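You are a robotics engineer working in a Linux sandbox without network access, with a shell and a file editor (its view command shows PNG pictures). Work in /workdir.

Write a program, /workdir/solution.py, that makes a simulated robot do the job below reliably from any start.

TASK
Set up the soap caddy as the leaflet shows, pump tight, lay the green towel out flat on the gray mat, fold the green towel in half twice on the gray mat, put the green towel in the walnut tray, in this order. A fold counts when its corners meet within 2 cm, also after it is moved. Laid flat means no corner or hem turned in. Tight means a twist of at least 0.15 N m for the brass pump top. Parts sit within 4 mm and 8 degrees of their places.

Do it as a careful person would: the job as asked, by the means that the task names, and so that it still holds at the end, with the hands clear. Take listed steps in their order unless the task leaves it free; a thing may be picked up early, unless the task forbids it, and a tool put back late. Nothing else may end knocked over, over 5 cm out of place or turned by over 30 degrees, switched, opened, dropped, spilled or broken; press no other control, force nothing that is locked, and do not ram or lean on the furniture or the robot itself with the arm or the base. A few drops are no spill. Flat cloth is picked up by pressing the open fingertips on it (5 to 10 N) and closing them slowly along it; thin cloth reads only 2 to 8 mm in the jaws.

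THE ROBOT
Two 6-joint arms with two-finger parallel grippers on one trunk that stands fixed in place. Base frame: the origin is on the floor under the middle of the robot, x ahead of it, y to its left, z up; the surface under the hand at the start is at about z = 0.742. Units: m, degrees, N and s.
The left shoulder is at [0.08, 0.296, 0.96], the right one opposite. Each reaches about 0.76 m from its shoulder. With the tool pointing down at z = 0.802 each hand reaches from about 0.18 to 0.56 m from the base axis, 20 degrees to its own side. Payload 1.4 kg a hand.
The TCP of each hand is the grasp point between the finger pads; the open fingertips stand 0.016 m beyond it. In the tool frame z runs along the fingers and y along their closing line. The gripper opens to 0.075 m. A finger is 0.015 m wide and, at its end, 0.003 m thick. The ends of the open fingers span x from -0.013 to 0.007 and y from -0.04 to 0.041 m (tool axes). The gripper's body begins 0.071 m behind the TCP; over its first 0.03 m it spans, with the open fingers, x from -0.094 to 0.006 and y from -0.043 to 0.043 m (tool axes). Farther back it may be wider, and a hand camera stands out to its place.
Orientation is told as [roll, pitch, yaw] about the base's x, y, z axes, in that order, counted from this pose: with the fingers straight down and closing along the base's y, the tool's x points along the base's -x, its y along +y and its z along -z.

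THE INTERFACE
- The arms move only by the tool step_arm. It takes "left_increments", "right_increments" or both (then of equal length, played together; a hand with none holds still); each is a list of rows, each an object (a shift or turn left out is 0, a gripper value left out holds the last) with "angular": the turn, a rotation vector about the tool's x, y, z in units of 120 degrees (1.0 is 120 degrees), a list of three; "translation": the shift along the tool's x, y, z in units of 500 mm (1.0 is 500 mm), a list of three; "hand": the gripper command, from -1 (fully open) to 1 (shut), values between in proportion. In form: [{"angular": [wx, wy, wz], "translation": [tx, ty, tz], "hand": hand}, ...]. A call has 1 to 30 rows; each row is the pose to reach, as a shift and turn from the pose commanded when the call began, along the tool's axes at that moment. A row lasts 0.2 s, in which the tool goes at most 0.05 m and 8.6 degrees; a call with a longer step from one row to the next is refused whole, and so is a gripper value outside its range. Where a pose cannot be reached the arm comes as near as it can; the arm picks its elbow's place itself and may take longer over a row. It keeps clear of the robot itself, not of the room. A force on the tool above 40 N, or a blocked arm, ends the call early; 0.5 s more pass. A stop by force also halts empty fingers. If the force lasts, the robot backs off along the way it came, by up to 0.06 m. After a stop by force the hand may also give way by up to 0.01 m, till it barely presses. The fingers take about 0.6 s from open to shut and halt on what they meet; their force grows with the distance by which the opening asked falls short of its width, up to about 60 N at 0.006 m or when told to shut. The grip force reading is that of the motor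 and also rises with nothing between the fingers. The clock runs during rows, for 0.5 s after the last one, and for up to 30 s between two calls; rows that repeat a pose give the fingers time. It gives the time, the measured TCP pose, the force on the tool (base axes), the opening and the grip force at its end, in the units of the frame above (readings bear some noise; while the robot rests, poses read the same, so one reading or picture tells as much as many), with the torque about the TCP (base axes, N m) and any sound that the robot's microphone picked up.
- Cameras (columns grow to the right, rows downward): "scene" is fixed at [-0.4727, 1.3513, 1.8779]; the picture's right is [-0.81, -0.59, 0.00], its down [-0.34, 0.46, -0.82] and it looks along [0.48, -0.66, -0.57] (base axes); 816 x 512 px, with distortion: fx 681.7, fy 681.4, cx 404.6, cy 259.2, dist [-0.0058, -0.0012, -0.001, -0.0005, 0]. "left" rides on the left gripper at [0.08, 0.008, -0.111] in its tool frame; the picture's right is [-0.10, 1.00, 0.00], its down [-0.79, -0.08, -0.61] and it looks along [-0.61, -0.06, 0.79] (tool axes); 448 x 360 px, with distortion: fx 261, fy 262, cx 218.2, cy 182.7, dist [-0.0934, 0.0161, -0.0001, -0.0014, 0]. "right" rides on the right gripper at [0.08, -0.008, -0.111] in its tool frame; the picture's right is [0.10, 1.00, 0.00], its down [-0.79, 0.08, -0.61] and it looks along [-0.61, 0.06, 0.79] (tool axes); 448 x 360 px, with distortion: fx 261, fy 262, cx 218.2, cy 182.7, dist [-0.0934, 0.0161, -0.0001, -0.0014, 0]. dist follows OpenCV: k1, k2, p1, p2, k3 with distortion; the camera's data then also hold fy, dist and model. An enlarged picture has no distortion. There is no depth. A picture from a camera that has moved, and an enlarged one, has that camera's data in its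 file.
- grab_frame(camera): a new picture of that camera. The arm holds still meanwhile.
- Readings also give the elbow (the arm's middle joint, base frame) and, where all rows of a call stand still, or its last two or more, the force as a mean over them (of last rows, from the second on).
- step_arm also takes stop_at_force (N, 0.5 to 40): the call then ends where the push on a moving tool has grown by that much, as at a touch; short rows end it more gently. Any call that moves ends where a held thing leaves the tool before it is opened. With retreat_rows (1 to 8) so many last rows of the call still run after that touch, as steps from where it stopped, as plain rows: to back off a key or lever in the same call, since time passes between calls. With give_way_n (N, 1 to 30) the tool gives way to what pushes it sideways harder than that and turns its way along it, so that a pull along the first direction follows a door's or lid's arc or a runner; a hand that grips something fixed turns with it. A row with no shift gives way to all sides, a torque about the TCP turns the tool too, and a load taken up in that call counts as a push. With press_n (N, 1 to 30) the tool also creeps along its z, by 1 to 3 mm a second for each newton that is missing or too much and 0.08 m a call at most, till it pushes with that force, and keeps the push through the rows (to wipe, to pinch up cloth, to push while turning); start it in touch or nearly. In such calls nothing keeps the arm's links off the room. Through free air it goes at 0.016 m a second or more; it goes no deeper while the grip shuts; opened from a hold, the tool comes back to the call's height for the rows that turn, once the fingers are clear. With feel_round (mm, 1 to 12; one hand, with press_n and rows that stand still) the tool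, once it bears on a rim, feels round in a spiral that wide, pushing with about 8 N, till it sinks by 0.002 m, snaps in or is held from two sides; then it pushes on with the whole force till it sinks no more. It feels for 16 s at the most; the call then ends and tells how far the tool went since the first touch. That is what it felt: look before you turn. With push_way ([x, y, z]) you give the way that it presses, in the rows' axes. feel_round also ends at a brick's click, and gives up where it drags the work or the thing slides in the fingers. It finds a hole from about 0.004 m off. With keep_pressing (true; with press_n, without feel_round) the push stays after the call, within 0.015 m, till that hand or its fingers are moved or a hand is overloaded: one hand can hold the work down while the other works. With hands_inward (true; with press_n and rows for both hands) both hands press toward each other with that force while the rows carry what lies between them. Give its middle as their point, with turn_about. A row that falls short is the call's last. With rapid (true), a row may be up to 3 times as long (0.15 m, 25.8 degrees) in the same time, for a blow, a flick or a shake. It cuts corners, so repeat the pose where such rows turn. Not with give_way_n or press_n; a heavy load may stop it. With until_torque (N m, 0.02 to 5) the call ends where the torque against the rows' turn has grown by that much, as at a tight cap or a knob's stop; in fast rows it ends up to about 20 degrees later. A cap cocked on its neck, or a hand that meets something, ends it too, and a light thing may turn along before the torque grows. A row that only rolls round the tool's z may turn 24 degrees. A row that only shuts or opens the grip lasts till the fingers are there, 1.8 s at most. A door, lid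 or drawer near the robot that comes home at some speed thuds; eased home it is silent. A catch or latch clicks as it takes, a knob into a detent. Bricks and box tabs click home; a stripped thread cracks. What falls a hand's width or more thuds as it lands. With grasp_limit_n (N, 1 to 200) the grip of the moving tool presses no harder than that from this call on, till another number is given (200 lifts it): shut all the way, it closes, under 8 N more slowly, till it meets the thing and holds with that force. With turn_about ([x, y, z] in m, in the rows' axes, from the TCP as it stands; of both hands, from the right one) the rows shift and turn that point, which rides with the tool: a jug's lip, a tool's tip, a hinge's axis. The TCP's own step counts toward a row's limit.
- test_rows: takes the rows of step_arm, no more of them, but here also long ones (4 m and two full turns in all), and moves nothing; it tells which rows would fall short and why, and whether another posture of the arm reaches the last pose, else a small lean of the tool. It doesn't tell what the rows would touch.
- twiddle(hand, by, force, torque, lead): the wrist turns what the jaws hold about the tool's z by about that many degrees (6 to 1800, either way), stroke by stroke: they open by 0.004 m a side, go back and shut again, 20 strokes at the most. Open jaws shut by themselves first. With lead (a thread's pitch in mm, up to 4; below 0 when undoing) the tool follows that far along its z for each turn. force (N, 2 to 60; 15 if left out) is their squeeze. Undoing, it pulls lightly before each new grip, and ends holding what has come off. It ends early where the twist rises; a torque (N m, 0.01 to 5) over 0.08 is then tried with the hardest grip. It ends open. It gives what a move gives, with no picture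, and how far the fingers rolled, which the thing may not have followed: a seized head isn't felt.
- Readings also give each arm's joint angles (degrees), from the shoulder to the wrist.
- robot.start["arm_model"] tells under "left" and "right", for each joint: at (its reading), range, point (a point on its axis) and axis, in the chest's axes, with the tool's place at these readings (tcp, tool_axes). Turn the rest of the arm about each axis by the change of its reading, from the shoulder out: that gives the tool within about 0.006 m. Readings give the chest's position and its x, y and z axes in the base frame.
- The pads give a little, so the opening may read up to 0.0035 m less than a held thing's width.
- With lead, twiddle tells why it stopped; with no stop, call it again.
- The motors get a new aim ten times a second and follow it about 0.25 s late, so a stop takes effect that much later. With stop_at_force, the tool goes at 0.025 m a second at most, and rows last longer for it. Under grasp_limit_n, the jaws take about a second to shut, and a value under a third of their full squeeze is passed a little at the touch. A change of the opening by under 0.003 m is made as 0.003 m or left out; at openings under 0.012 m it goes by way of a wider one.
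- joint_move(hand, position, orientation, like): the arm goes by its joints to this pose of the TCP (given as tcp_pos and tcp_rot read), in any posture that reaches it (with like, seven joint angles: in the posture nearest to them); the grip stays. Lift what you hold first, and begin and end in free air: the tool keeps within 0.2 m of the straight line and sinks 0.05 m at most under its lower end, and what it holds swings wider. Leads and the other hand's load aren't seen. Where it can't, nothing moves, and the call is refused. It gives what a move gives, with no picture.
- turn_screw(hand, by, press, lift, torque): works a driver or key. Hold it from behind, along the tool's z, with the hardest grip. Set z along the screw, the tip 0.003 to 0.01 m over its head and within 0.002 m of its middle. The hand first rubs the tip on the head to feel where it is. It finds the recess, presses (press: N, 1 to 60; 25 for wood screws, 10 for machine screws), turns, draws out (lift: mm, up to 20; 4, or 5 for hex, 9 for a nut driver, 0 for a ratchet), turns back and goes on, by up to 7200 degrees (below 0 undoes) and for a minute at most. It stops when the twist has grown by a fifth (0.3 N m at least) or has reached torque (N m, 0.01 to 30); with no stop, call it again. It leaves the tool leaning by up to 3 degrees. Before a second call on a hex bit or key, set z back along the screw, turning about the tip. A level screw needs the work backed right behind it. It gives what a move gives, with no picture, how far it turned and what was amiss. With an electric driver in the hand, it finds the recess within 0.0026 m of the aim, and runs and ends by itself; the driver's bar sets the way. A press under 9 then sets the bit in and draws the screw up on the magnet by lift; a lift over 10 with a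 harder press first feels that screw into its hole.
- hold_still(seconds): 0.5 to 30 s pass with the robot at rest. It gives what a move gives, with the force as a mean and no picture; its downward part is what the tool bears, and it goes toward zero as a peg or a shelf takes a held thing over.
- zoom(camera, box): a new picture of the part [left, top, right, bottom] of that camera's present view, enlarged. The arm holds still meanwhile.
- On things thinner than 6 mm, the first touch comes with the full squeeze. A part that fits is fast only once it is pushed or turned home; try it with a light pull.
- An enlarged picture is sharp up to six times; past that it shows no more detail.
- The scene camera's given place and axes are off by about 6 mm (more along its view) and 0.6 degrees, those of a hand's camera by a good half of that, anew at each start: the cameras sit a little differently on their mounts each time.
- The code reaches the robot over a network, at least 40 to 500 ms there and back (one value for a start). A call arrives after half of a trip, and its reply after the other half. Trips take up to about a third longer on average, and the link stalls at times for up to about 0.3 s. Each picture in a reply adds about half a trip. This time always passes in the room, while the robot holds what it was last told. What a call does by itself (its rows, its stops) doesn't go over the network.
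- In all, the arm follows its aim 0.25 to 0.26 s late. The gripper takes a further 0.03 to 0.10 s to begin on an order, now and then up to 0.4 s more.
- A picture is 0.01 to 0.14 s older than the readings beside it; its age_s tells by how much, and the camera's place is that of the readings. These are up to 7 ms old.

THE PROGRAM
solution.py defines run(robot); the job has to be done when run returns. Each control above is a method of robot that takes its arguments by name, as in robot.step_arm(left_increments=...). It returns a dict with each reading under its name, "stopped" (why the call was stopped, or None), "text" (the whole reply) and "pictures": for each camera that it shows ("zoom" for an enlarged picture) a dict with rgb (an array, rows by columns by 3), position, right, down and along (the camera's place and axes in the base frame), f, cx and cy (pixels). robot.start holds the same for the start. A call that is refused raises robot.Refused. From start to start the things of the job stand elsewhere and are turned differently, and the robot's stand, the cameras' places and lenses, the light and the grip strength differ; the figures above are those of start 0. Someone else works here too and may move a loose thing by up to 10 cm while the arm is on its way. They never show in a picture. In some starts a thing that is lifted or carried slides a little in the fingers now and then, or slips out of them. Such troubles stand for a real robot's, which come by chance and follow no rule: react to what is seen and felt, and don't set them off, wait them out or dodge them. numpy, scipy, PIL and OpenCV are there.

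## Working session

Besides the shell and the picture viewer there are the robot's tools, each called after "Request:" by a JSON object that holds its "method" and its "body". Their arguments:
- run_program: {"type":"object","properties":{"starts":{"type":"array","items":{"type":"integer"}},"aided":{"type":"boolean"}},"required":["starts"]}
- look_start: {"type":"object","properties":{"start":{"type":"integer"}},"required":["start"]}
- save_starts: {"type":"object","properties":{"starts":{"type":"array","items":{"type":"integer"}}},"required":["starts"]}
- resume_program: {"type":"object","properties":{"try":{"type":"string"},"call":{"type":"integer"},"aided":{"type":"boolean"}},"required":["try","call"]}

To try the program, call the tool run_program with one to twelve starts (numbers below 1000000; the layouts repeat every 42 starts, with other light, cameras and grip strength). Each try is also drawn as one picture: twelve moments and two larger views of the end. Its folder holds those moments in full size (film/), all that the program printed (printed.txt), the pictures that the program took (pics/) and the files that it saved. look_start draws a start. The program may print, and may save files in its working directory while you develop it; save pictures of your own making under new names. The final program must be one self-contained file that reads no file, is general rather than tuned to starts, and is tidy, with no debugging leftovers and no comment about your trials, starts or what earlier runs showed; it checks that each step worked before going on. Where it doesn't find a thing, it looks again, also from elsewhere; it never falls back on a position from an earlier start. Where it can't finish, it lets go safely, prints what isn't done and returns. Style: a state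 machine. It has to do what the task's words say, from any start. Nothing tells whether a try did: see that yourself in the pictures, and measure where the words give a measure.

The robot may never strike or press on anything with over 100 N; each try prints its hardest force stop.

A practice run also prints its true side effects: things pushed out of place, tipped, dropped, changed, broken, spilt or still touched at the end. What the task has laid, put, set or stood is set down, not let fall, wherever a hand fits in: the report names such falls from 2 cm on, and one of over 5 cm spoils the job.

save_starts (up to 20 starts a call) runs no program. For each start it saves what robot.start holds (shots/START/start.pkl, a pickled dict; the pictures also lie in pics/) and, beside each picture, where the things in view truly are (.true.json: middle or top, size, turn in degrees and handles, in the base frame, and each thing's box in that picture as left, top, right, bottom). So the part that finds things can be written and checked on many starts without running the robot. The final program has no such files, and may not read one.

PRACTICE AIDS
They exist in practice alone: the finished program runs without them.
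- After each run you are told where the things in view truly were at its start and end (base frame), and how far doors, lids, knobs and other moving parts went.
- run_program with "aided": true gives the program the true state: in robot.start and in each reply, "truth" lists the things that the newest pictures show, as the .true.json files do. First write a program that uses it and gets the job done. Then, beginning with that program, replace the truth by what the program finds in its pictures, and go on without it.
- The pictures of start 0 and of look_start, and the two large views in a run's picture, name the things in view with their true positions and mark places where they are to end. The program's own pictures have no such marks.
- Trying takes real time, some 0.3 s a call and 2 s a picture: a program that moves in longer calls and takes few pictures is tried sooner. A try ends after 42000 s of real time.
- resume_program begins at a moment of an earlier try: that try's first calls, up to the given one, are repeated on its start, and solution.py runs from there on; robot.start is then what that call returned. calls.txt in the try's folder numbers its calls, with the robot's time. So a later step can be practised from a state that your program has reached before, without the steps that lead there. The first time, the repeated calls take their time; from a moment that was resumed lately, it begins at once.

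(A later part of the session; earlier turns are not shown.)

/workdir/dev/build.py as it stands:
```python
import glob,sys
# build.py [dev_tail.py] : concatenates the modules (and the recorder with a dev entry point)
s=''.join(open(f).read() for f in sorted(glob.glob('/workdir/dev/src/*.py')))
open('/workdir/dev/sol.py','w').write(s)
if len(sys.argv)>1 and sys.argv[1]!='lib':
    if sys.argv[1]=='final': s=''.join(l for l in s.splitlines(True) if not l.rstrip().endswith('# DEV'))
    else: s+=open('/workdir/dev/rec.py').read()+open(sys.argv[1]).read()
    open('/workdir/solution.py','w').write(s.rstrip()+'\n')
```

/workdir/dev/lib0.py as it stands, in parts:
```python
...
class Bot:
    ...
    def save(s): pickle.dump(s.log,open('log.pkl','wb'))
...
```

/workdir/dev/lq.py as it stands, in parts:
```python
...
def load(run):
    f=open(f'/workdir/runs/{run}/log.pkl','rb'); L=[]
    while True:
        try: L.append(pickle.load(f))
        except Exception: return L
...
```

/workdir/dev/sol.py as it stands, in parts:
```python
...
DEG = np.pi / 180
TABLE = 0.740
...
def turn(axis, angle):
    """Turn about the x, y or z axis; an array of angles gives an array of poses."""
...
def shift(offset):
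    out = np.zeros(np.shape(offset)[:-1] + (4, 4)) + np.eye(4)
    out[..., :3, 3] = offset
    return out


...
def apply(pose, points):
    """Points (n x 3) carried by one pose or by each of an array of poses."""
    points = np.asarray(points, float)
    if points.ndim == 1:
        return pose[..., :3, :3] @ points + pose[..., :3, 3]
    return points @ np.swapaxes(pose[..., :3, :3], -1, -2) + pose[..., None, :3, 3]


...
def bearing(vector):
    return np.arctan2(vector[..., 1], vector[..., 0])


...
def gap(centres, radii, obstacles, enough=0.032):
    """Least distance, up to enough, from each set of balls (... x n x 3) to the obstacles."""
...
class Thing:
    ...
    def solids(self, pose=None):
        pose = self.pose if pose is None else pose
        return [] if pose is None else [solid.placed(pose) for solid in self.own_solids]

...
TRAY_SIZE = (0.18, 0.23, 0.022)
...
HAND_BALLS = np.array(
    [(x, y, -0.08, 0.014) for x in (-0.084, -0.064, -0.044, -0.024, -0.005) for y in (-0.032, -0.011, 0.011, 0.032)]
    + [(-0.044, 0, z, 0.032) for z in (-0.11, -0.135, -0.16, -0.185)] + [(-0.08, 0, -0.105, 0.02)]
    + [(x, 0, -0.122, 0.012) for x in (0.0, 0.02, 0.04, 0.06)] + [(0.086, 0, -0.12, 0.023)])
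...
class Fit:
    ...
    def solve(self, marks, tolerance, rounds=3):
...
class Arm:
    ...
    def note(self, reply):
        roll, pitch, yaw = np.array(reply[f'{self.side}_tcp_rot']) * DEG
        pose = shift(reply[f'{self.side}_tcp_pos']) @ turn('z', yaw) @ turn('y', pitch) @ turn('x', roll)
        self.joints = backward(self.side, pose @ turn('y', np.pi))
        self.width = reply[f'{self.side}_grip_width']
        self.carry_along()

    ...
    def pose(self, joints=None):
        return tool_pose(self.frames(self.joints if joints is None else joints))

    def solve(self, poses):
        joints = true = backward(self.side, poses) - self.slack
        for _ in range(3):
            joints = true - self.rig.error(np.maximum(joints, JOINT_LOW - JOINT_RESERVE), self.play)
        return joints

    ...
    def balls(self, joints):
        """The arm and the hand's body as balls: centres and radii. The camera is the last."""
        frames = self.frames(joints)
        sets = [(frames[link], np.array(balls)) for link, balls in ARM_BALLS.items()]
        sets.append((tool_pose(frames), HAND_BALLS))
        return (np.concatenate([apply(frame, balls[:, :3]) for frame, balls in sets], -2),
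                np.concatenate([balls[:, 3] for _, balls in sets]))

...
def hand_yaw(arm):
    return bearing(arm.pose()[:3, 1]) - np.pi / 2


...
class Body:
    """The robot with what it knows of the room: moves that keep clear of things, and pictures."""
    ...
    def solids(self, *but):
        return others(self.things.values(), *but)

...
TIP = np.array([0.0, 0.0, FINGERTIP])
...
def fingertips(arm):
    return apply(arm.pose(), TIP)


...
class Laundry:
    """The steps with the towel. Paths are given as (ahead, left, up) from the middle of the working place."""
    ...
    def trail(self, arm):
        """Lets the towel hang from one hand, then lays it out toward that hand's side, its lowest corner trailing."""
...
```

```bash
cd /workdir/dev; python build.py lib; cat > r537.py <<'E'
from sol import *
import pickle
np.set_printoptions(precision=1,suppress=True,linewidth=200)
f=open('../runs/094_start537/log.pkl','rb'); L=[]
while True:
    try:L.append(pickle.load(f))
    except EOFError:break
now=L[0][3]
for n,name,kw,r in L:
    if name in('start','step_arm'): print(n,name,np.array(r['right_tcp_pos'])*1e3,r['right_tcp_rot'],r['right_grip_width'],r['stopped'],[l for l in r['text'].split('\n') if not l.startswith(('left_','right_','chest','clock'))])
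class R: start=pickle.load(open('/workdir/shots/33/start.pkl','rb'))
b=Body(R); b.unseen={}
for a in (b.left,b.right): a.note(now)
b.things['mat'].pose=shift([.505,.005,TABLE])
b.things['tray'].pose=shift([.446,-.383,TABLE])@turn('z',19*DEG)
print(TRAY_SIZE, HAND_BALLS)
La=Laundry(b,None); arm=b.right
print('yaw',hand_yaw(arm)/DEG,'tilt',np.arcsin(arm.pose()[2,0])/DEG,fingertips(arm)*1e3, arm.joints/DEG)
def carry(courses,pace):
    c=courses[arm]; J=np.vstack([arm.joints,arm.solve(c)])
    print()
    for k in range(6):
        for s in (0,.5):
            j=J[k]+s*(J[k+1]-J[k]); p=arm.pose(j); ce,ra=arm.balls(j)
            print(k,s,apply(p,TIP)*1e3,'yaw %.0f tilt %.0f'%((bearing(p[:3,1])-np.pi/2)/DEG,np.arcsin(p[2,0])/DEG),'cam',ce[-1]*1e3,'gap %.0f'%(1e3*gap(ce,ra,b.things['tray'].solids())))
    raise SystemExit
La.hands.carry=carry
La.trail(arm)
E
python r537.py; python - <<'E'
from PIL import Image
import glob
fs=sorted(glob.glob('/workdir/runs/094_start537/pics/*zoom.png'))[-7:]; print(fs)
out=Image.new('RGB',(1600,2*500))
for i,f in enumerate(fs[:4]): out.paste(Image.open(f).convert('RGB').resize((620,500)),((i%2)*620,(i//2)*500))
out.crop((0,0,1240,1000)).save('/workdir/dev/a.png')
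E
```

```text
0 start [ 676.2 -553.2  760.3] [1.9, -44.1, -42.7] 0.0042 None ["right joints allow a turn about the tool's z of: [100.0, 0.0]"]
3 step_arm [ 643.  -539.3  796.8] [-1.1, -42.4, -27.5] 0.004 None ["right joints allow a turn about the tool's z of: [110.0, -120.0]"]
5 step_arm [ 657.2 -518.1  954. ] [0.2, -59.9, -27.6] 0.004 None ["right joints allow a turn about the tool's z of: [110.0, -120.0]"]
7 step_arm [ 638.4 -479.6 1020.7] [-0.3, -60.5, -27.3] 0.004 None ["right joints allow a turn about the tool's z of: [110.0, -120.0]"]
9 step_arm [ 621.3 -444.2 1086.1] [-0.4, -59.7, -27.3] 0.004 None ["right joints allow a turn about the tool's z of: [110.0, -120.0]"]
11 step_arm [ 524.5 -163.3 1129. ] [-0.6, -51.0, -12.2] 0.004 None ["right joints allow a turn about the tool's z of: [90.0, -140.0]"]
13 step_arm [ 430.8  116.1 1147.4] [-0.2, -69.8, 17.7] 0.004 None ["right joints allow a turn about the tool's z of: [100.0, -130.0]"]
(0.18, 0.23, 0.022) [[-0.1 -0.  -0.1  0. ]
 [-0.1 -0.  -0.1  0. ]
 [-0.1  0.  -0.1  0. ]
 [-0.1  0.  -0.1  0. ]
 [-0.1 -0.  -0.1  0. ]
 [-0.1 -0.  -0.1  0. ]
 [-0.1  0.  -0.1  0. ]
 [-0.1  0.  -0.1  0. ]
 [-0.  -0.  -0.1  0. ]
 [-0.  -0.  -0.1  0. ]
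 [-0.   0.  -0.1  0. ]
 [-0.   0.  -0.1  0. ]
 [-0.  -0.  -0.1  0. ]
 [-0.  -0.  -0.1  0. ]
 [-0.   0.  -0.1  0. ]
 [-0.   0.  -0.1  0. ]
 [-0.  -0.  -0.1  0. ]
 [-0.  -0.  -0.1  0. ]
 [-0.   0.  -0.1  0. ]
 [-0.   0.  -0.1  0. ]
 [-0.   0.  -0.1  0. ]
 [-0.   0.  -0.1  0. ]
 [-0.   0.  -0.2  0. ]
 [-0.   0.  -0.2  0. ]
 [-0.1  0.  -0.1  0. ]
 [ 0.   0.  -0.1  0. ]
 [ 0.   0.  -0.1  0. ]
 [ 0.   0.  -0.1  0. ]
 [ 0.1  0.  -0.1  0. ]
 [ 0.1  0.  -0.1  0. ]]
yaw -41.377515707768836 tilt -44.10000000000001 [ 684.7 -560.4  748.8] [-20.   88.2  16.2  33.2  13.8  16.6]
 course right [ 0. 70.]
0 0 [ 684.7 -560.4  748.8] yaw -41 tilt -44 cam [ 566.8 -457.6  786.6] gap 2
0 0.5 [ 690.  -560.2  762. ] yaw -34 tilt -47 cam [ 558.5 -472.7  792.5] gap 8
1 0 [ 682.3 -555.2  776.4] yaw -26 tilt -50 cam [ 539.5 -484.3  798. ] gap 15
1 0.5 [ 681.3 -552.7  790.2] yaw -25 tilt -50 cam [ 536.8 -485.3  811.8] gap 28
2 0 [ 679.9 -550.   804. ] yaw -24 tilt -50 cam [ 533.8 -486.1  825.6] gap 32
2 0.5 [ 678.9 -547.5  817.8] yaw -22 tilt -50 cam [ 531.3 -487.2  839.4] gap 32
3 0 [ 677.5 -544.8  831.6] yaw -21 tilt -50 cam [ 528.5 -488.1  853.1] gap 32
3 0.5 [ 676.5 -542.3  845.4] yaw -19 tilt -50 cam [ 526.1 -489.2  867. ] gap 32
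4 0 [ 675.1 -539.6  859.2] yaw -18 tilt -50 cam [ 523.5 -490.2  880.7] gap 32
4 0.5 [ 674.1 -537.1  873. ] yaw -17 tilt -50 cam [ 521.4 -491.3  894.6] gap 32
5 0 [ 672.7 -534.4  886.8] yaw -15 tilt -50 cam [ 518.9 -492.4  908.3] gap 32
5 0.5 [ 673.9 -532.7  899.9] yaw -21 tilt -55 cam [ 524.3 -473.9  908.1] gap 32
['/workdir/runs/094_start537/pics/590_zoom.png', '/workdir/runs/094_start537/pics/592_zoom.png', '/workdir/runs/094_start537/pics/594_zoom.png', '/workdir/runs/094_start537/pics/596_zoom.png', '/workdir/runs/094_start537/pics/598_zoom.png', '/workdir/runs/094_start537/pics/600_zoom.png', '/workdir/runs/094_start537/pics/602_zoom.png']
```

View /workdir/dev/a.png

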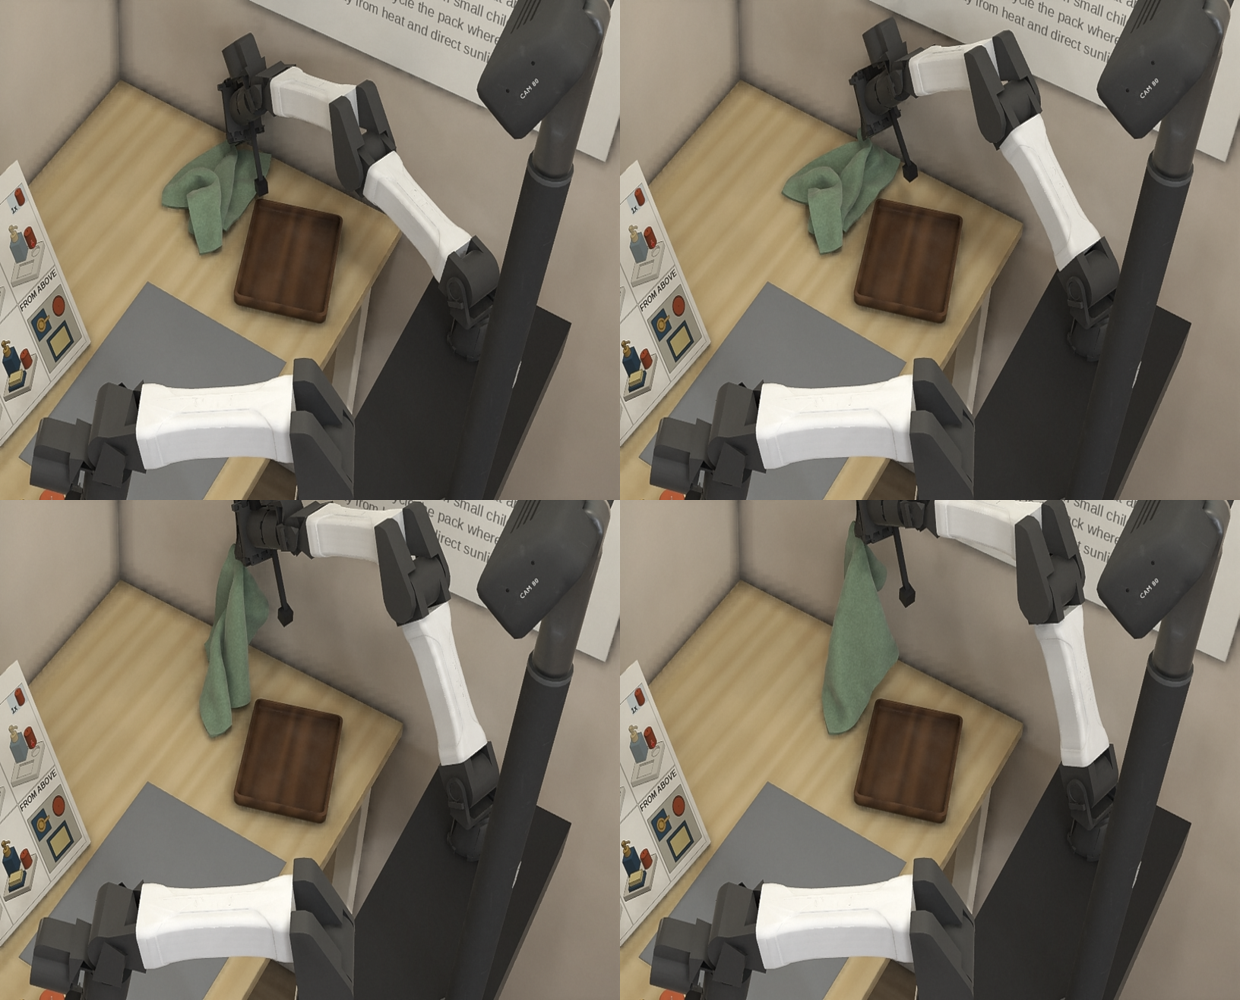

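```bash
cd /workdir/dev; cp final_093.py ../solution.py; cat src/60_parts.py
```

```text
# ---------------------------------------------------------------- handling the parts

PAD = np.array([-0.001, 0.0, 0.009])
IDLE_TORQUE, TIGHT = 0.1, 0.295
LIGHT_FORCE = 3.0
SHOVE = 0.028
CLEAR, BRUSHING = 0.0005, -0.003
NEAR_THE_BODY = Solid(shift([0.008, 0, 0]) @ ROBOT_BODY[0].pose, 2 * ROBOT_BODY[0].half)
SPOUT = np.array([[0.018, 0, 0.04], [0.024, 0, 0.04], [0.03, 0, 0.04], [0.032, 0, 0.035]])
HOLDS = {'bottle': [(range(0, 360, 90), 0.050, (0.050, 0.062))],
         'candle': [(range(0, 360, 30), 0.042, (0.030, 0.040))],
         'dish': [((90, 270), 0.056, (0.015, 0.017, 0.019))],
         'soap': [((90, 270), 0.040, (0.018, 0.020, 0.022)), ((0, 180), 0.060, (0.018, 0.020, 0.022))],
         'pump': [(range(0, 360, 12), 0.030, (0.010, 0.014))]}
SEATS = {'bottle': ('caddy', BOTTLE_POCKET, 0.014, 90),
         'pump': ('bottle', (BOTTLE_HEIGHT + TUBE_LENGTH) * UP, BOTTLE_HEIGHT + TUBE_LENGTH - THREAD_START, 15),
         'candle': ('caddy', CANDLE_POCKET, 0.008, 30),
         'dish': ('caddy', DISH_POCKET, 0.006, 180),
         'soap': ('dish', 0.018 * UP, 0.010, 180)}


def spout_room(grips, widths):
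    """How far the pump's spout stays from the fingers, for tool poses in the pump's frame."""
    x, y, z = np.moveaxis(apply(inverse(grips), SPOUT), -1, 0)
    inside = np.asarray(widths)[..., None] / 2 + 0.001 - np.abs(y)
    return np.max([x - 0.006, z - FINGERTIP, (z - x - 0.024) * 0.7, inside], 0).min(-1) - 0.003


def shortfall(value, least, plenty):
    """A cost that is nothing at plenty, rises to 4 toward the least, and is endless below it."""
    return np.where(value < least, np.inf, 4 * np.clip((plenty - value) / (plenty - least), 0, 1) ** 2)


class Grips:
    """The ways to hold a part: tool poses in its own frame, widths between the jaws, and costs.

    The pump's collar can also be taken by its two ends, which serves to fetch it from a tight place.
    """

    def __init__(self, thing):
        kinds, self.has_sides = [], not thing.own_solids[0].is_round
        for yaws, width, heights in HOLDS[thing.name]:
            offsets = (0, -0.012, 0.012) if thing.name == 'dish' else (0,)
            yaw, tilt, height, offset = grid(np.array(yaws) * DEG, np.arange(-150, 151, 6) * DEG, heights, offsets)
            poses = hand_pose(np.stack([0 * offset, offset, height], -1), yaw, tilt) @ shift(-PAD)
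            costs = (height - heights[0]) / np.ptp(heights) + 30 * np.abs(offset) + (width > 0.058)
            kinds.append((poses, np.full(len(poses), width), costs))
        if thing.name == 'pump':
            ends = np.array([hand_pose(0.01 * UP, np.arange(0, 360, 10) * DEG, 0, way * np.pi / 2) for way in (-1, 1)])
            kinds.append((np.vstack(ends) @ shift([0, 0, -FINGERTIP - 0.005]), np.full(72, 0.02), np.full(72, 2.0)))
        self.poses, self.widths, self.costs = (np.concatenate(column) for column in zip(*kinds))
        if thing.name == 'pump':
            self.costs += shortfall(spout_room(self.poses, self.widths), 0.001, 0.008)

    def askew(self):
        """These grips turned off square with the part's sides: less firm, but they fit where the others do not."""
        skews = np.array([[-26], [-18], [-10], [10], [18], [26]]) * DEG
        slants = np.abs(skews) * self.has_sides
        widths = self.widths / np.cos(slants) + 0.018 * np.tan(slants)
        costs = np.where(widths < OPEN - 0.008, self.costs + 8 * slants, np.inf)
        poses = np.vstack(turn('z', skews) @ self.poses)
        return SimpleNamespace(poses=poses, widths=widths.ravel(), costs=costs.ravel())


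class Seat:
    """Where a part belongs in another thing: the poses that count, how deep it goes in, and how deep past a rim."""

    def __init__(self, things, name):
        base, mouth, self.depth, period = SEATS[name]
        self.part, self.base = things[name], things[base]
        self.rim = self.depth - TUBE_LENGTH * (name == 'pump')
        self.own_poses = shift(mouth - self.depth * UP) @ turn('z', np.arange(0, 360, period) * DEG)

    def poses(self):
        return self.base.pose @ self.own_poses

    def is_near(self):
        return self.part.pose is not None and norm(self.part.pose[:3, 3] - self.poses()[0, :3, 3]) < 0.015

    def is_entered(self):
        """Whether the part is the pump and has its tube in the bottle."""
        return self.rim < self.depth and self.is_near()

    def assume_filled(self, number):
        self.part.base, self.part.pose_on_base = self.base, self.own_poses[number]
        self.part.pose = self.poses()[number]

    def is_filled(self):
        """Whether the part, as last seen, sits in its seat. If so it goes with its base from now on.

        A part that was felt to go all the way into a pocket cannot be far aside, whatever the pictures say.
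        """
        part = self.part
        pose = min(self.poses(), key=lambda pose: norm(between(pose, part.pose)[1]))
        offset, vector = between(pose, part.pose)
        if part.name == 'pump':
            offset[2] -= np.clip(offset[2], THREAD_END - THREAD_START, 0)
        if part.name in ('pump', 'candle'):
            vector[2] = 0
        aside = 0.007 if part.base and part.name != 'pump' else 0.003
        filled = norm(offset[:2]) < aside and abs(offset[2]) < 0.003 and norm(vector) < 4 * DEG
        if part.base: print(' filled', filled, offset * 1e3, vector / DEG)  # DEV
        if filled and part.name != 'pump':
            part.pose = nudged(pose, np.clip(offset, -0.0005, 0.0005), np.clip(vector, -DEG, DEG) * UP)
        part.base, part.pose_on_base = self.base if filled else None, inverse(self.base.pose) @ part.pose
        return filled


class Fitter:
    """Takes up the parts with the left hand and puts them in their seats."""

    def __init__(self, body, scout):
        self.body, self.scout, self.arm, self.things = body, scout, body.left, body.things
        self.failed_takes = 0

    def effort(self, thing, pose, grips, least_room=CLEAR):
        """For each grip, the cost of holding the thing so at this pose, and of coming down to it."""
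        arm, costs = self.arm, np.full(len(grips.costs), np.inf)
        tools = pose @ grips.poses
        some = np.nonzero(np.isfinite(grips.costs) & (tools[:, 2, 2] < -0.15) & (np.abs(tools[:, 2, 1]) < 0.4))[0]
        joints = np.stack([arm.solve(raised(tools[some], height)) for height in (0, 0.025, 0.06)], 1)
        reach = shortfall(leeway(joints).min(1), 2 * DEG, 10 * DEG) / 2
        obstacles = self.body.obstacles(arm, thing) + [NEAR_THE_BODY]
        for width in np.unique(grips.widths):
            these = np.isfinite(reach) & (grips.widths[some] == width)
            room = arm.room(joints[these], obstacles, finger_points(width + 0.008)).min(1)
            slant = np.arccos(-tools[some[these], 2, 2].clip(-1, 1))
            costs[some[these]] = (reach[these] + shortfall(room, least_room, 0.008) + 0.6 * slant ** 2
                                  + 0.6 * joints[these, 0, 4] ** 2 + 0.1 * joints[these, 0, 5] ** 2)
        return costs

    def stopovers(self, thing, as_it_lies=False):
        """Poses on the mat in which a part can be put down, to be taken up with another grip."""
        attitude = turn('x', np.pi / 2 * (thing.pose[2, 2] < -0.5))
        if as_it_lies:
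            attitude = shift(-thing.pose[:3, 3]) @ thing.pose
        elif thing.name == 'pump':
            attitude = max((lying for lying, _ in attitudes(thing, True)), key=lambda a: a[2] @ thing.pose[2])
        spots = apply(self.things['mat'].pose, [(0, y, 0.03) for y in (0.07, -0.06)])
        spots[:, 0] += np.clip(0.36 - spots[:, 0], -0.08, 0.08)
        spot = spots[gap(spots[:, None], 0.0, self.body.solids(thing), 0.08).argmax()]
        return shift(spot * [1, 1, 0]) @ turn('z', np.arange(0, 360, 15) * DEG) @ thing.resting(attitude, MAT_TOP)

    def plan_stopover(self, thing, grips, setting, least_room=CLEAR):
        """The cost, the grip's number and the pose of the best stopover, given each grip's cost at the end."""
        taking, plans = grips.costs + self.effort(thing, thing.pose, grips, least_room), []
        for pose in self.stopovers(thing, least_room == BRUSHING):
            there = self.effort(thing, pose, grips, least_room)
            first, second = taking + there, grips.costs + there + setting
            plans.append((first.min() + second.min(), first.argmin(), pose))
        return min(plans, key=lambda plan: plan[0])

    def plan(self, seat):
        """The grip, its width, the number of the seat's pose and the pose of any stopover; None if no grip fits."""
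        thing, grips = seat.part, Grips(seat.part)
        taking = grips.costs + self.effort(thing, thing.pose, grips)
        setting = np.array([self.effort(thing, pose, grips) + seat.is_entered() * 9 * norm(between(pose, thing.pose)[1])
                            for pose in seat.poses()])
        number, grip = np.unravel_index((taking + setting).argmin(), setting.shape)
        cost, stopover = taking[grip] + setting[number, grip], None
        if not cost < taking.min() + setting.min() + 5:
            detour = self.plan_stopover(thing, grips, setting.min(0))
            if detour[0] + 1 < cost:
                cost, grip, stopover = detour
        for least_room in (CLEAR, BRUSHING):
            if not np.isfinite(cost):
                grips = Grips(thing).askew()
                cost, grip, stopover = self.plan_stopover(thing, grips, 0.0, least_room)
        if not np.isfinite(cost):
            return None
        print('plan', thing.name, round(cost, 1), grip, stopover is None)  # DEV
        return grips.poses[grip], grips.widths[grip], number, stopover

    def plan_push(self, thing, skin, way):
        """The cost and the tool poses, from above to the end, of a push on a part with the shut fingertips."""
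        arm, centre, side = self.arm, thing.centre(), np.cross(UP, way)
        aside, yaw, tilt = grid((0, -0.014, 0.014), np.arange(0, 360, 30) * DEG, np.arange(-30, 46, 15) * DEG)
        in_line = np.abs((skin - centre) @ side - aside[:, None]) < 0.005
        behind = np.where(in_line, (centre - skin) @ way, 0).max(1)
        contacts = centre + aside[:, None] * side - behind[:, None] * way + (thing.foot() + 0.006 - centre[2]) * UP
        steps = np.outer([-0.012, -0.012, -0.012, SHOVE / 2, SHOVE], way) + np.outer([0.06, 0.025, 0, 0, 0], UP)
        poses = shift(steps) @ (hand_pose(contacts, yaw, tilt) @ shift(-FINGERTIP * UP))[:, None]
        joints, tips, costs = arm.solve(poses), finger_points(0.0), np.full(len(poses), np.inf)
        some = (leeway(joints).min(1) > 2 * DEG) & (behind > 0)
        obstacles = self.body.obstacles(arm, thing) + [NEAR_THE_BODY]
        room = np.minimum(arm.room(joints[some], obstacles, tips).min(1),
                          arm.room(joints[some, :3], thing.solids(), tips).min(1))
        costs[some] = shortfall(room, 0.002, 0.008) + 50 * np.abs(aside[some]) + tilt[some] ** 2
        return costs.min(), poses[costs.argmin()]

    def edge_room(self, place):
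        """How far a place is from the table's edges, up to what is plenty."""
        x, y, _ = place - self.things['mat'].centre()
        return min(MAT_TO_TABLE_FRONT + x, MAT_TO_TABLE_END - abs(y), 0.08)

    def push_clear(self, thing):
        """Pushes a part that is hard to take a short way, to where a grip fits; never toward the table's edge."""
        body, arm, grips, plans = self.body, self.arm, Grips(thing), [(np.inf, None, None)]
        skin, solids = np.vstack([solid.skin() for solid in thing.solids()]), body.solids(thing)
        for way in heading(np.arange(0, 360, 15) * DEG):
            gaps = gap(skin + np.linspace(0, SHOVE, 4)[:, None, None] * way, 0.0, solids)
            is_safe = self.edge_room(thing.centre() + SHOVE * way) >= self.edge_room(thing.centre())
            if is_safe and gaps.min() > min(gaps[0], 0) - 0.003:
                pose, (cost, course) = shift(SHOVE * way) @ thing.pose, self.plan_push(thing, skin, way)
                cost += (grips.costs + self.effort(thing, pose, grips)).min()
                plans.append((cost - way @ unit(self.things['mat'].centre() - thing.centre()), course, pose))
        cost, course, pose = min(plans, key=lambda plan: plan[0])
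        if not np.isfinite(cost):
            raise Setback(f'no way to take the {thing.name}')
        print('push', thing.name, round(cost, 1), between(thing.pose, pose)[0] * 1e3)  # DEV
        body.set_jaws([arm], 0.0, 10)
        body.travel(arm, course[0])
        for tool in course[[1, 2, 4]]:
            if not body.glide(arm, tool, pace=0.005):
                raise Setback(f'the hand met something beside the {thing.name}')
            body.settle(arm, tool, 0.001, 2)
        thing.pose = pose
        body.glide(arm, course[3], pace=0.01)
        body.rise(arm)

    def take(self, thing, grip, width, lift=0.03):
        body, arm = self.body, self.arm
        descent = arm.solve(raised(thing.pose @ grip, np.array([0.004, 0.025])))
        rooms = {extra: arm.room(descent, body.obstacles(arm, thing), finger_points(width + extra)).min()
                 for extra in np.arange(0.008, min(0.031 if width > 0.025 else 0.011, OPEN - width), 0.002)}
        arm.opening = width + max(rooms, key=lambda extra: min(extra / 2, rooms[extra]) + extra / 100)
        body.travel(arm, raised(thing.pose @ grip, 0.06))
        for height in (0.035, 0.0):
            views = [body.picture(arm, thing.centre(), 0.16)]
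            if not self.scout.confirm(views, thing) and self.scout.is_gone(views, thing):
                raise Setback(f'the {thing.name} has moved')
            goal = raised(thing.pose @ grip, height)
            if not body.glide(arm, goal, pace=0.01):
                raise Setback(f'the hand met something over the {thing.name}')
            body.settle(arm, goal, 0.001, 2)
        body.set_jaws([arm], 0.0, 45 if thing.name == 'pump' else 25)
        print(' grip', arm.width, end='')  # DEV
        if not -0.005 < arm.width - width < 0.003:
            raise Setback(f'the jaws missed the {thing.name}')
        for seat in (Seat(self.things, name) for name in SEATS):
            if seat.base is thing and seat.is_near():
                seat.part.base, seat.part.pose_on_base = thing, inverse(thing.pose) @ seat.part.pose
                seat.part.pose = None
        self.lift(thing, grip, lift)

    def lift(self, thing, grip, height):
        """Lifts a gripped part; one that slides far in the jaws meanwhile is put straight back before it falls."""
        body, arm, resting, tool = self.body, self.arm, thing.pose, self.arm.pose()
        arm.held, arm.grasp = thing, inverse(grip)
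        arm.grasp[[0, 2], 3] += (inverse(tool) @ resting @ grip)[[0, 2], 3]
        body.rise(arm, height)
        self.check_hold()
        if norm(apply(arm.grasp @ grip, PAD) - PAD) > 0.016:
            body.glide(arm, tool, pace=0.004, stop_at_force=12)
            self.let_go()
            thing.pose = resting
            raise Setback(f'the {thing.name} slid in the jaws and was put back')

    def take_bearings(self, anchor):
        """Corrects where the hand is taken to be, by an anchor and the things that stand around it."""
        arm, view = self.arm, self.body.picture(self.arm)
        poses = {thing: thing.pose for thing in self.scout.scenery
                 if thing.pose is not None and thing not in (anchor, arm.held) and thing.name != 'leaflet'}
        loose = dict.fromkeys(poses, firmness([0.001, 0.001, 0.0001, 0.001, 0.001, 0.01]))
        if anchor.base:
            loose[anchor.base] = firmness([0.0002, 0.0002, 0.0001, 0.001, 0.001, 0.002])
        Fit([view], loose, [anchor], self.scout.scenery).run((6, 3, 2))
        for thing, pose in poses.items():
            thing.pose = pose
        arm.slack = view.slack
        arm.carry_along()
        print(' B', round(evidence([view], anchor, anchor.pose, self.body.solids(anchor))[0], 2), round(norm(arm.slack) * 1e3), end='')  # DEV

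    def find_slid(self, view, freedom):
        """The pose of the held part, and the evidence, if it has swung and slid: a little, or else far down."""
        thing, pad, plane = self.arm.held, view.tool @ shift(PAD), view.tool[:3, (0, 2)].T
        swung, tries = pad @ turn('y', np.arange(-40, 41, 4) * DEG) @ inverse(pad) @ thing.pose, []
        for sunk, span in ((0, 0.012), (0.015, 0.018)):
            poses = shift(-sunk * plane[:, 2] @ plane) @ swung
            start = best_pose([view], thing, poses, self.body.solids(thing), span, span / 12, plane)[0]
            tries.append(self.scout.refit([view], thing, start, freedom, (7, 4, 2)))
        little, far = tries
        return far if far[1] > little[1] + 0.05 else little

    def check_hold(self):
        """Looks how the part sits in the jaws, in which it may have slid."""
        arm, thing = self.arm, self.arm.held
        if arm.width < 0.012:
            self.body.lose(arm)
        view, solids = self.body.picture(arm, thing.centre(), 0.13), self.body.solids(thing)
        spread = inverse(firmness([0.0004, 0.0002, 0.0004, 0.003, 0.01, 0.003], view.tool[:3, :3]))
        if thing.name == 'pump':
            spread[3:, 3:] += np.outer(thing.pose[:3, 2], thing.pose[:3, 2]) * 0.05 ** 2
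            self.scout.find_spout([view], 16)
        pose, score = self.scout.refit([view], thing, thing.pose, inverse(spread), (7, 4, 2))
        if score < 0.5:
            slid, better = self.find_slid(view, inverse(spread) / 10)
            if better > score + 0.15:
                print(' SLID', round(score, 2), end='')  # DEV
                pose, score = slid, better
        print(' H', round(score, 2), np.concatenate(between(arm.grasp, inverse(view.tool) @ pose))[[0, 2, 4]] * 1e3, end='')  # DEV
        arm.grasp = inverse(view.tool) @ pose
        arm.carry_along()

    def bring(self, pose, settle=True):
        """Moves the held part straight to a pose, unless it has slid so far that the hand would not fit there."""
        arm, tool = self.arm, pose @ inverse(self.arm.grasp)
        room = arm.room(arm.solve(tool), self.body.obstacles(arm), finger_points(arm.width))
        print(' r%.0f' % (room * 1e3), end='')  # DEV
        if room < (-0.002 if settle else -0.007):
            raise Setback(f'the {arm.held.name} has slid in the jaws')
        if not self.body.glide(arm, tool, pace=0.01 if settle else 0.004):
            raise Setback(f'the {arm.held.name} met something')
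        if settle:
            self.body.settle(arm, tool)

    def insert(self, seat, goal):
        """Lowers the held part into its seat; where it stands on the rim, lifts it and tries a little aside.

        A pump that swings in the jaws, or never seems to sink, may have caught on the thread and is left there.
        """
        arm, part = self.arm, seat.part
        if not seat.is_entered():
            self.body.travel(arm, raised(goal, seat.depth + 0.02) @ inverse(arm.grasp), pace=0.03)
            self.take_bearings(seat.base)
            self.check_hold()
            self.bring(raised(goal, seat.depth + 0.005))
        heights, axes = [], []
        for count in range(16):
            aside, rim = shift(heading(2.4 * count) * 0.0004 * count ** 0.5) @ goal, max([seat.rim] + heights[-1:])
            self.bring(raised(aside, rim + 0.004))
            self.take_bearings(seat.base)
            self.check_hold()
            self.bring(raised(aside, rim + 0.003))
            self.bring(raised(aside, -0.003), settle=False)
            on_rim = np.median([height for height in heights if height < 2.5 * seat.rim][-5:] or [0.0])
            heights.append(part.pose[2, 3] - goal[2, 3])
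            axes.append(arm.grasp[:3, 2])
            print(' down', between(goal, part.pose)[0] * 1e3)  # DEV
            has_sunk = heights[-1] < max(seat.rim - 0.001, on_rim) - 0.6 * seat.rim
            if has_sunk or (seat.is_entered() and norm(axes[-1] - axes[0]) > 5 * DEG):
                return
        if not seat.is_entered():
            raise Setback(f'the {part.name} does not go in')

    def put_down(self, pose):
        arm, thing = self.arm, self.arm.held
        self.body.travel(arm, raised(pose, 0.025) @ inverse(arm.grasp), pace=0.03)
        self.check_hold()
        self.bring(raised(pose, -0.002), settle=False)
        self.let_go()
        thing.pose = pose

    def let_go(self):
        """Opens the jaws and lifts them; round an upright pump they open wide enough to pass its spout."""
        body, arm = self.body, self.arm
        wide = arm.held.name == 'pump' and arm.held.pose[2, 2] > 0.9
        arm.held = None
        body.set_jaws([arm], OPEN if wide else min(OPEN, arm.width + 0.01))
        body.rise(arm)

    def set_aside(self):
        """Puts down on the mat what the hand still holds; a pump that could carry the bottle off is left on it."""
        arm, seat = self.arm, Seat(self.things, self.arm.held.name)
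        if seat.is_entered():
            sink = seat.part.pose[2, 3] - seat.poses()[0, 2, 3]
            self.body.glide(arm, raised(arm.pose(), -sink), pace=0.004, stop_at_force=12)
            return self.let_go()
        self.body.rise(arm)
        poses = self.stopovers(arm.held)
        grip = SimpleNamespace(poses=inverse(arm.grasp)[None], widths=np.array([arm.width]), costs=np.zeros(1))
        self.put_down(poses[np.argmin([self.effort(arm.held, pose, grip) for pose in poses])])

    def let_down(self):
        """Lowers the held part straight down: as far as the way is known to be free, and on till it bears."""
        body, arm = self.body, self.arm
        lowest = raised(arm.pose(), TABLE - arm.held.foot())
        poses = line(arm.pose(), lowest, 0.002)
        free = np.append(arm.room(arm.solve(poses), body.obstacles(arm), arm.tool_points()) > 0, False).argmin()
        if not free or body.glide(arm, poses[free - 1], pace=0.005, stop_at_force=30):
            body.glide(arm, lowest, pace=0.005, stop_at_force=12)

    def clear_the_way(self):
        """Fetches the pump to the mat first where the seated bottle would bar the way to it."""
        bottle, pump = self.things['bottle'], self.things['pump']
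        if pump.pose is None or norm(pump.centre() - ARM_BASE['left']) > 0.6:
            self.scout.inspect(self.arm, pump)
            grips, costs = Grips(pump), []
            for bottle.pose in (Seat(self.things, 'bottle').poses()[0], bottle.pose):
                costs.append((grips.costs + self.effort(pump, pump.pose, grips)).min())
            if costs[0] > costs[1] + 2:
                _, grip, stopover = self.plan_stopover(pump, grips, 0.0)
                self.take(pump, grips.poses[grip], grips.widths[grip])
                self.put_down(stopover)

    def is_seated(self, name):
        self.scout.inspect(self.arm, self.things[name])
        return Seat(self.things, name).is_filled()

    def place(self, name):
        """Puts a part in its seat, by way of a stopover if need be, until it is seen to sit there."""
        seat = Seat(self.things, name)
        for _ in range(5):
            if self.is_seated(name):
                return
            plan = self.plan(seat)
            if plan is None or (self.failed_takes > 1 and seat.part.foot() < TABLE + 0.005):
                self.failed_takes = 0
                self.push_clear(seat.part)
                continue
            grip, width, number, stopover = plan
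            self.failed_takes += 1
            self.take(seat.part, grip, width, 0.001 if seat.is_entered() else 0.03)
            self.failed_takes = 0
            if stopover is None:
                self.insert(seat, seat.poses()[number])
                self.let_go()
                seat.assume_filled(number)
            else:
                self.put_down(stopover)
        raise Setback(f'the {name} does not sit in its place')

    def plan_stroke(self):
        """Tool poses for the longest clockwise turn of the pump's collar, following the thread down.

        The fingertips keep well above the bottle's shoulder: rubbing on it would feel like a tight thread.
        """
        arm, pump = self.arm, self.things['pump']
        hold = pump.pose[:3, 3] + 0.012 * UP
        hold[2] = max(hold[2], pump.base.pose[2, 3] + BOTTLE_SHOULDER + 0.0185)
        yaws, best = arm.outward(hold) + np.arange(126, -127, -3) * DEG, []
        for tilt in np.arange(8, 29, 4) * DEG:
            poses = hand_pose(hold, yaws, tilt) @ shift(-PAD)
            joints = np.array([arm.solve(poses), arm.solve(raised(poses, 0.048))])
            room = arm.room(joints, self.body.obstacles(arm, pump, pump.base), finger_points(0.05))
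            free = (leeway(joints[0]) > DEG) & (leeway(joints[1], JOINT_RESERVE) > DEG) & (room > 0.008).all(0)
            for first in np.nonzero(spout_room(inverse(pump.pose) @ poses, 0.03) > 0.004)[0]:
                length = np.append(free[first:first + 66], False).argmin()
                if length > len(best) + 2:
                    best = poses[first:first + length]
        if len(best) < 10:
            raise Setback('no way to turn the pump')
        return raised(best, -np.arange(len(best)) * THREAD_PITCH * 3 / 360)

    def twist(self, stroke):
        """Turns the gripped pump along a stroke, in bits that shorten as it resists; tells whether it is tight.

        The thread sets the hand's height; the hand only keeps bearing on it lightly.
        """
        body, arm, pump = self.body, self.arm, self.things['pump']
        torque = IDLE_TORQUE
        while len(stroke):
            bit, stroke = np.split(stroke, [int(np.clip(2 + (TIGHT - torque) / 0.028, 2, 9))])
            sink = 0.001 * np.clip(1 - body.reply['left_contact_force'][2] / LIGHT_FORCE, -1, 1)
            bit, before = raised(bit, arm.pose()[2, 3] - sink - bit[0, 2, 3]), hand_yaw(arm)
            ran = body.follow({arm: bit}, twist=6 * DEG, until_torque=0.25)
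            angle, torque = wrap(before - hand_yaw(arm)), body.reply['left_wrist_torque'][2]
            pump.pose = nudged(pump.pose, -angle / (2 * np.pi) * THREAD_PITCH * UP, -angle * UP)
            pump.pose_on_base = inverse(pump.base.pose) @ pump.pose
            if torque > TIGHT or not ran:
                return torque > TIGHT or 'torque' in (body.reply['stopped'] or '')
        return False

    def poise_over_pump(self):
        """Brings the open hand over the pump; tells whether it shows in its place."""
        body, arm, pump = self.body, self.arm, self.things['pump']
        arm.opening = 0.046
        body.travel(arm, raised(self.plan_stroke()[0], 0.048))
        return self.scout.confirm([body.picture(arm, pump.centre(), 0.14)], pump)

    def stroke(self, squeeze):
        """Grips the pump from above and turns it; tells whether it is tight."""
        body, arm, stroke = self.body, self.arm, self.plan_stroke()
        body.travel(arm, raised(stroke[0], 0.048), margin=0.005)
        body.glide(arm, stroke[0], pace=0.012)
        body.settle(arm, stroke[0], 0.001)
        body.set_jaws([arm], 0.0, squeeze)
        tight = self.twist(stroke)
        body.set_jaws([arm], OPEN)
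        body.rise(arm)
        return tight

    def tighten(self):
        """Screws the pump down until it resists with the tight torque; tells whether it then sits low and straight.

        Where it resists but still looks a little high, it is tried again with a new grip.
        """
        highest = THREAD_END + 0.0004
        for count in range(14):
            in_place = self.poise_over_pump()
            tight = in_place and self.stroke(38 if count < 9 else 48)
            if tight or not in_place or count % 7 == 6:
                if not self.is_seated('pump'):
                    return False
                print('height', self.things['pump'].pose_on_base[2, 3])  # DEV
                if tight and self.things['pump'].pose_on_base[2, 3] < highest:
                    return True
                highest = min(highest + 0.0015 * tight, THREAD_END + 0.003)
        raise Setback('the pump is not tight')
```

```bash
cd /workdir/dev; ls *.png | head -50 | tr '\n' ' '; ls ../runs | head -5; ls ../runs/001*/pics | head -20; cat > sp.py <<'E'
import pickle,sys,glob,re,numpy as np
for d in sorted(sum([glob.glob('/workdir/runs/%s_*'%b) for b in sys.argv[1:]],[])):
    st=[(int(m.group(2)),m.group(1)) for m in re.finditer(r'== (.*?) call (\d+)',open(d+'/out.txt').read())]
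    t0=[n for n,s in st if s=='tighten the pump']; t1=[n for n,s in st if s=='seat the candle']
    if not t0 or not t1: continue
    f=open(d+'/log.pkl','rb'); last={}; a=None
    while True:
        try: n,name,kw,r=pickle.load(f)
        except EOFError: break
        for t in r.get('truth') or []: last[t['name']]=t
        if n==t0[0]: a=last['brass pump top']['yaw']
        if n==t1[0]:
            p,b=last['brass pump top'],last['square soap bottle']
            print(d[-12:],'start',a,'end',p['yaw'],'turned',(a-p['yaw'])%360,'rel bottle',(p['yaw']-b['yaw'])%360); break
print(p,b)
E
python sp.py 066 077 081 082
```

```text
a.png b.png g10.png g11.png g12.png g13.png g30.png g31.png g32.png g33.png sheet0.png sheet12.png sheet18.png sheet6.png 002_start1
004_start4
005_start4
006_start0
007_start12
066_start296 start 15.0 end -164.0 turned 179.0 rel bottle 287.0
066_start297 start -134.0 end 45.0 turned 181.0 rel bottle 135.0
066_start300 start 27.0 end -151.0 turned 178.0 rel bottle 120.0
066_start302 start 13.0 end -167.0 turned 180.0 rel bottle 194.0
066_start303 start 164.0 end -13.0 turned 177.0 rel bottle 258.0
066_start304 start 30.0 end -147.0 turned 177.0 rel bottle 34.0
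066_start305 start 0.0 end -175.0 turned 175.0 rel bottle 186.0
066_start306 start 15.0 end -158.0 turned 173.0 rel bottle 293.0
066_start309 start -1.0 end -176.0 turned 175.0 rel bottle 275.0
066_start310 start 164.0 end -14.0 turned 178.0 rel bottle 257.0
066_start312 start 150.0 end -28.0 turned 178.0 rel bottle 243.0
066_start313 start 29.0 end -146.0 turned 175.0 rel bottle 305.0
077_start328 start 163.0 end -16.0 turned 179.0 rel bottle 345.0
077_start329 start 134.0 end -45.0 turned 179.0 rel bottle 46.0
077_start330 start 31.0 end -150.0 turned 181.0 rel bottle 301.0
077_start332 start 105.0 end -57.0 turned 162.0 rel bottle 124.0
077_start333 start 28.0 end -145.0 turned 173.0 rel bottle 306.0
077_start339 start -137.0 end 47.0 turned 176.0 rel bottle 137.0
077_start355 start 29.0 end -146.0 turned 175.0 rel bottle 305.0
077_start357 start -1.0 end -176.0 turned 175.0 rel bottle 185.0
077_start358 start 162.0 end -11.0 turned 173.0 rel bottle 260.0
077_start361 start 15.0 end -154.0 turned 169.0 rel bottle 207.0
077_start366 start 136.0 end -40.0 turned 176.0 rel bottle 141.0
077_start368 start 138.0 end -38.0 turned 176.0 rel bottle 233.0
/081_start41 start -5.0 end -173.0 turned 168.0 rel bottle 278.0
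081_start415 start -16.0 end 169.0 turned 175.0 rel bottle 260.0
081_start420 start 164.0 end -10.0 turned 174.0 rel bottle 81.0
081_start427 start 149.0 end -28.0 turned 177.0 rel bottle 243.0
081_start441 start -1.0 end 178.0 turned 181.0 rel bottle 179.0
081_start454 start 165.0 end -11.0 turned 176.0 rel bottle 350.0
{'name': 'brass pump top', 'centre': [0.442, 0.342, 0.831], 'size': [0.048, 0.03, 0.081], 'yaw': -11.0, 'tilt': 0, 'foot_top_z': [0.79, 0.871]} {'name': 'square soap bottle', 'centre': [0.433, 0.344, 0.793], 'size': [0.05, 0.05, 0.09], 'yaw': -1.0, 'tilt': 0, 'foot_top_z': [0.748, 0.838]}ls: cannot access '../runs/001*/pics': No such file or directory
```

```bash
cd /workdir/dev; python - <<'E'
import json,glob
for f in glob.glob('../shots/0/pics/*scene*.true.json'):
    for t in json.load(open(f)) if isinstance(json.load(open(f)),list) else json.load(open(f)).items(): print(str(t)[:420])
E
sed -n 1,12p ../runs/093_start532/calls.txt | tr '\n' ';'; python - <<'E'
from PIL import Image
im=Image.open('/workdir/runs/093_start532/film.png').crop((270,600,480,765)).resize((1260,990),Image.LANCZOS); im.save('/workdir/dev/a.png')
E
ls ../runs/002_start1 ../runs/002_start1/pics | head -30; ls /workdir
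```

```text
('time_s', 0.0)
('things', [{'name': 'square soap bottle', 'centre': [0.246, 0.501, 0.785], 'size': [0.05, 0.05, 0.09], 'yaw': -20.0, 'tilt': 0, 'foot_top_z': [0.74, 0.83], 'box': [348, 367, 379, 413]}, {'name': 'votive candle', 'centre': [0.324, 0.486, 0.765], 'size': [0.042, 0.042, 0.05], 'yaw': -176.0, 'tilt': 0, 'foot_top_z': [0.74, 0.79], 'box': [332, 362, 351, 390]}, {'name': 'soap dish', 'centre': [0.208, 0.345, 0.749], 'size
1 1.8 s step_arm;2 4.8 s step_arm;3 4.8 s zoom;4 6.8 s step_arm;5 6.9 s zoom;6 9.0 s step_arm;7 9.0 s zoom;8 10.4 s step_arm;9 10.5 s zoom;10 12.1 s step_arm;11 12.2 s zoom;12 14.0 s step_arm;../runs/002_start1:
pics

../runs/002_start1/pics:
000_scene.png
__pycache__
dev
pics
runs
shots
solution.py
start0
```

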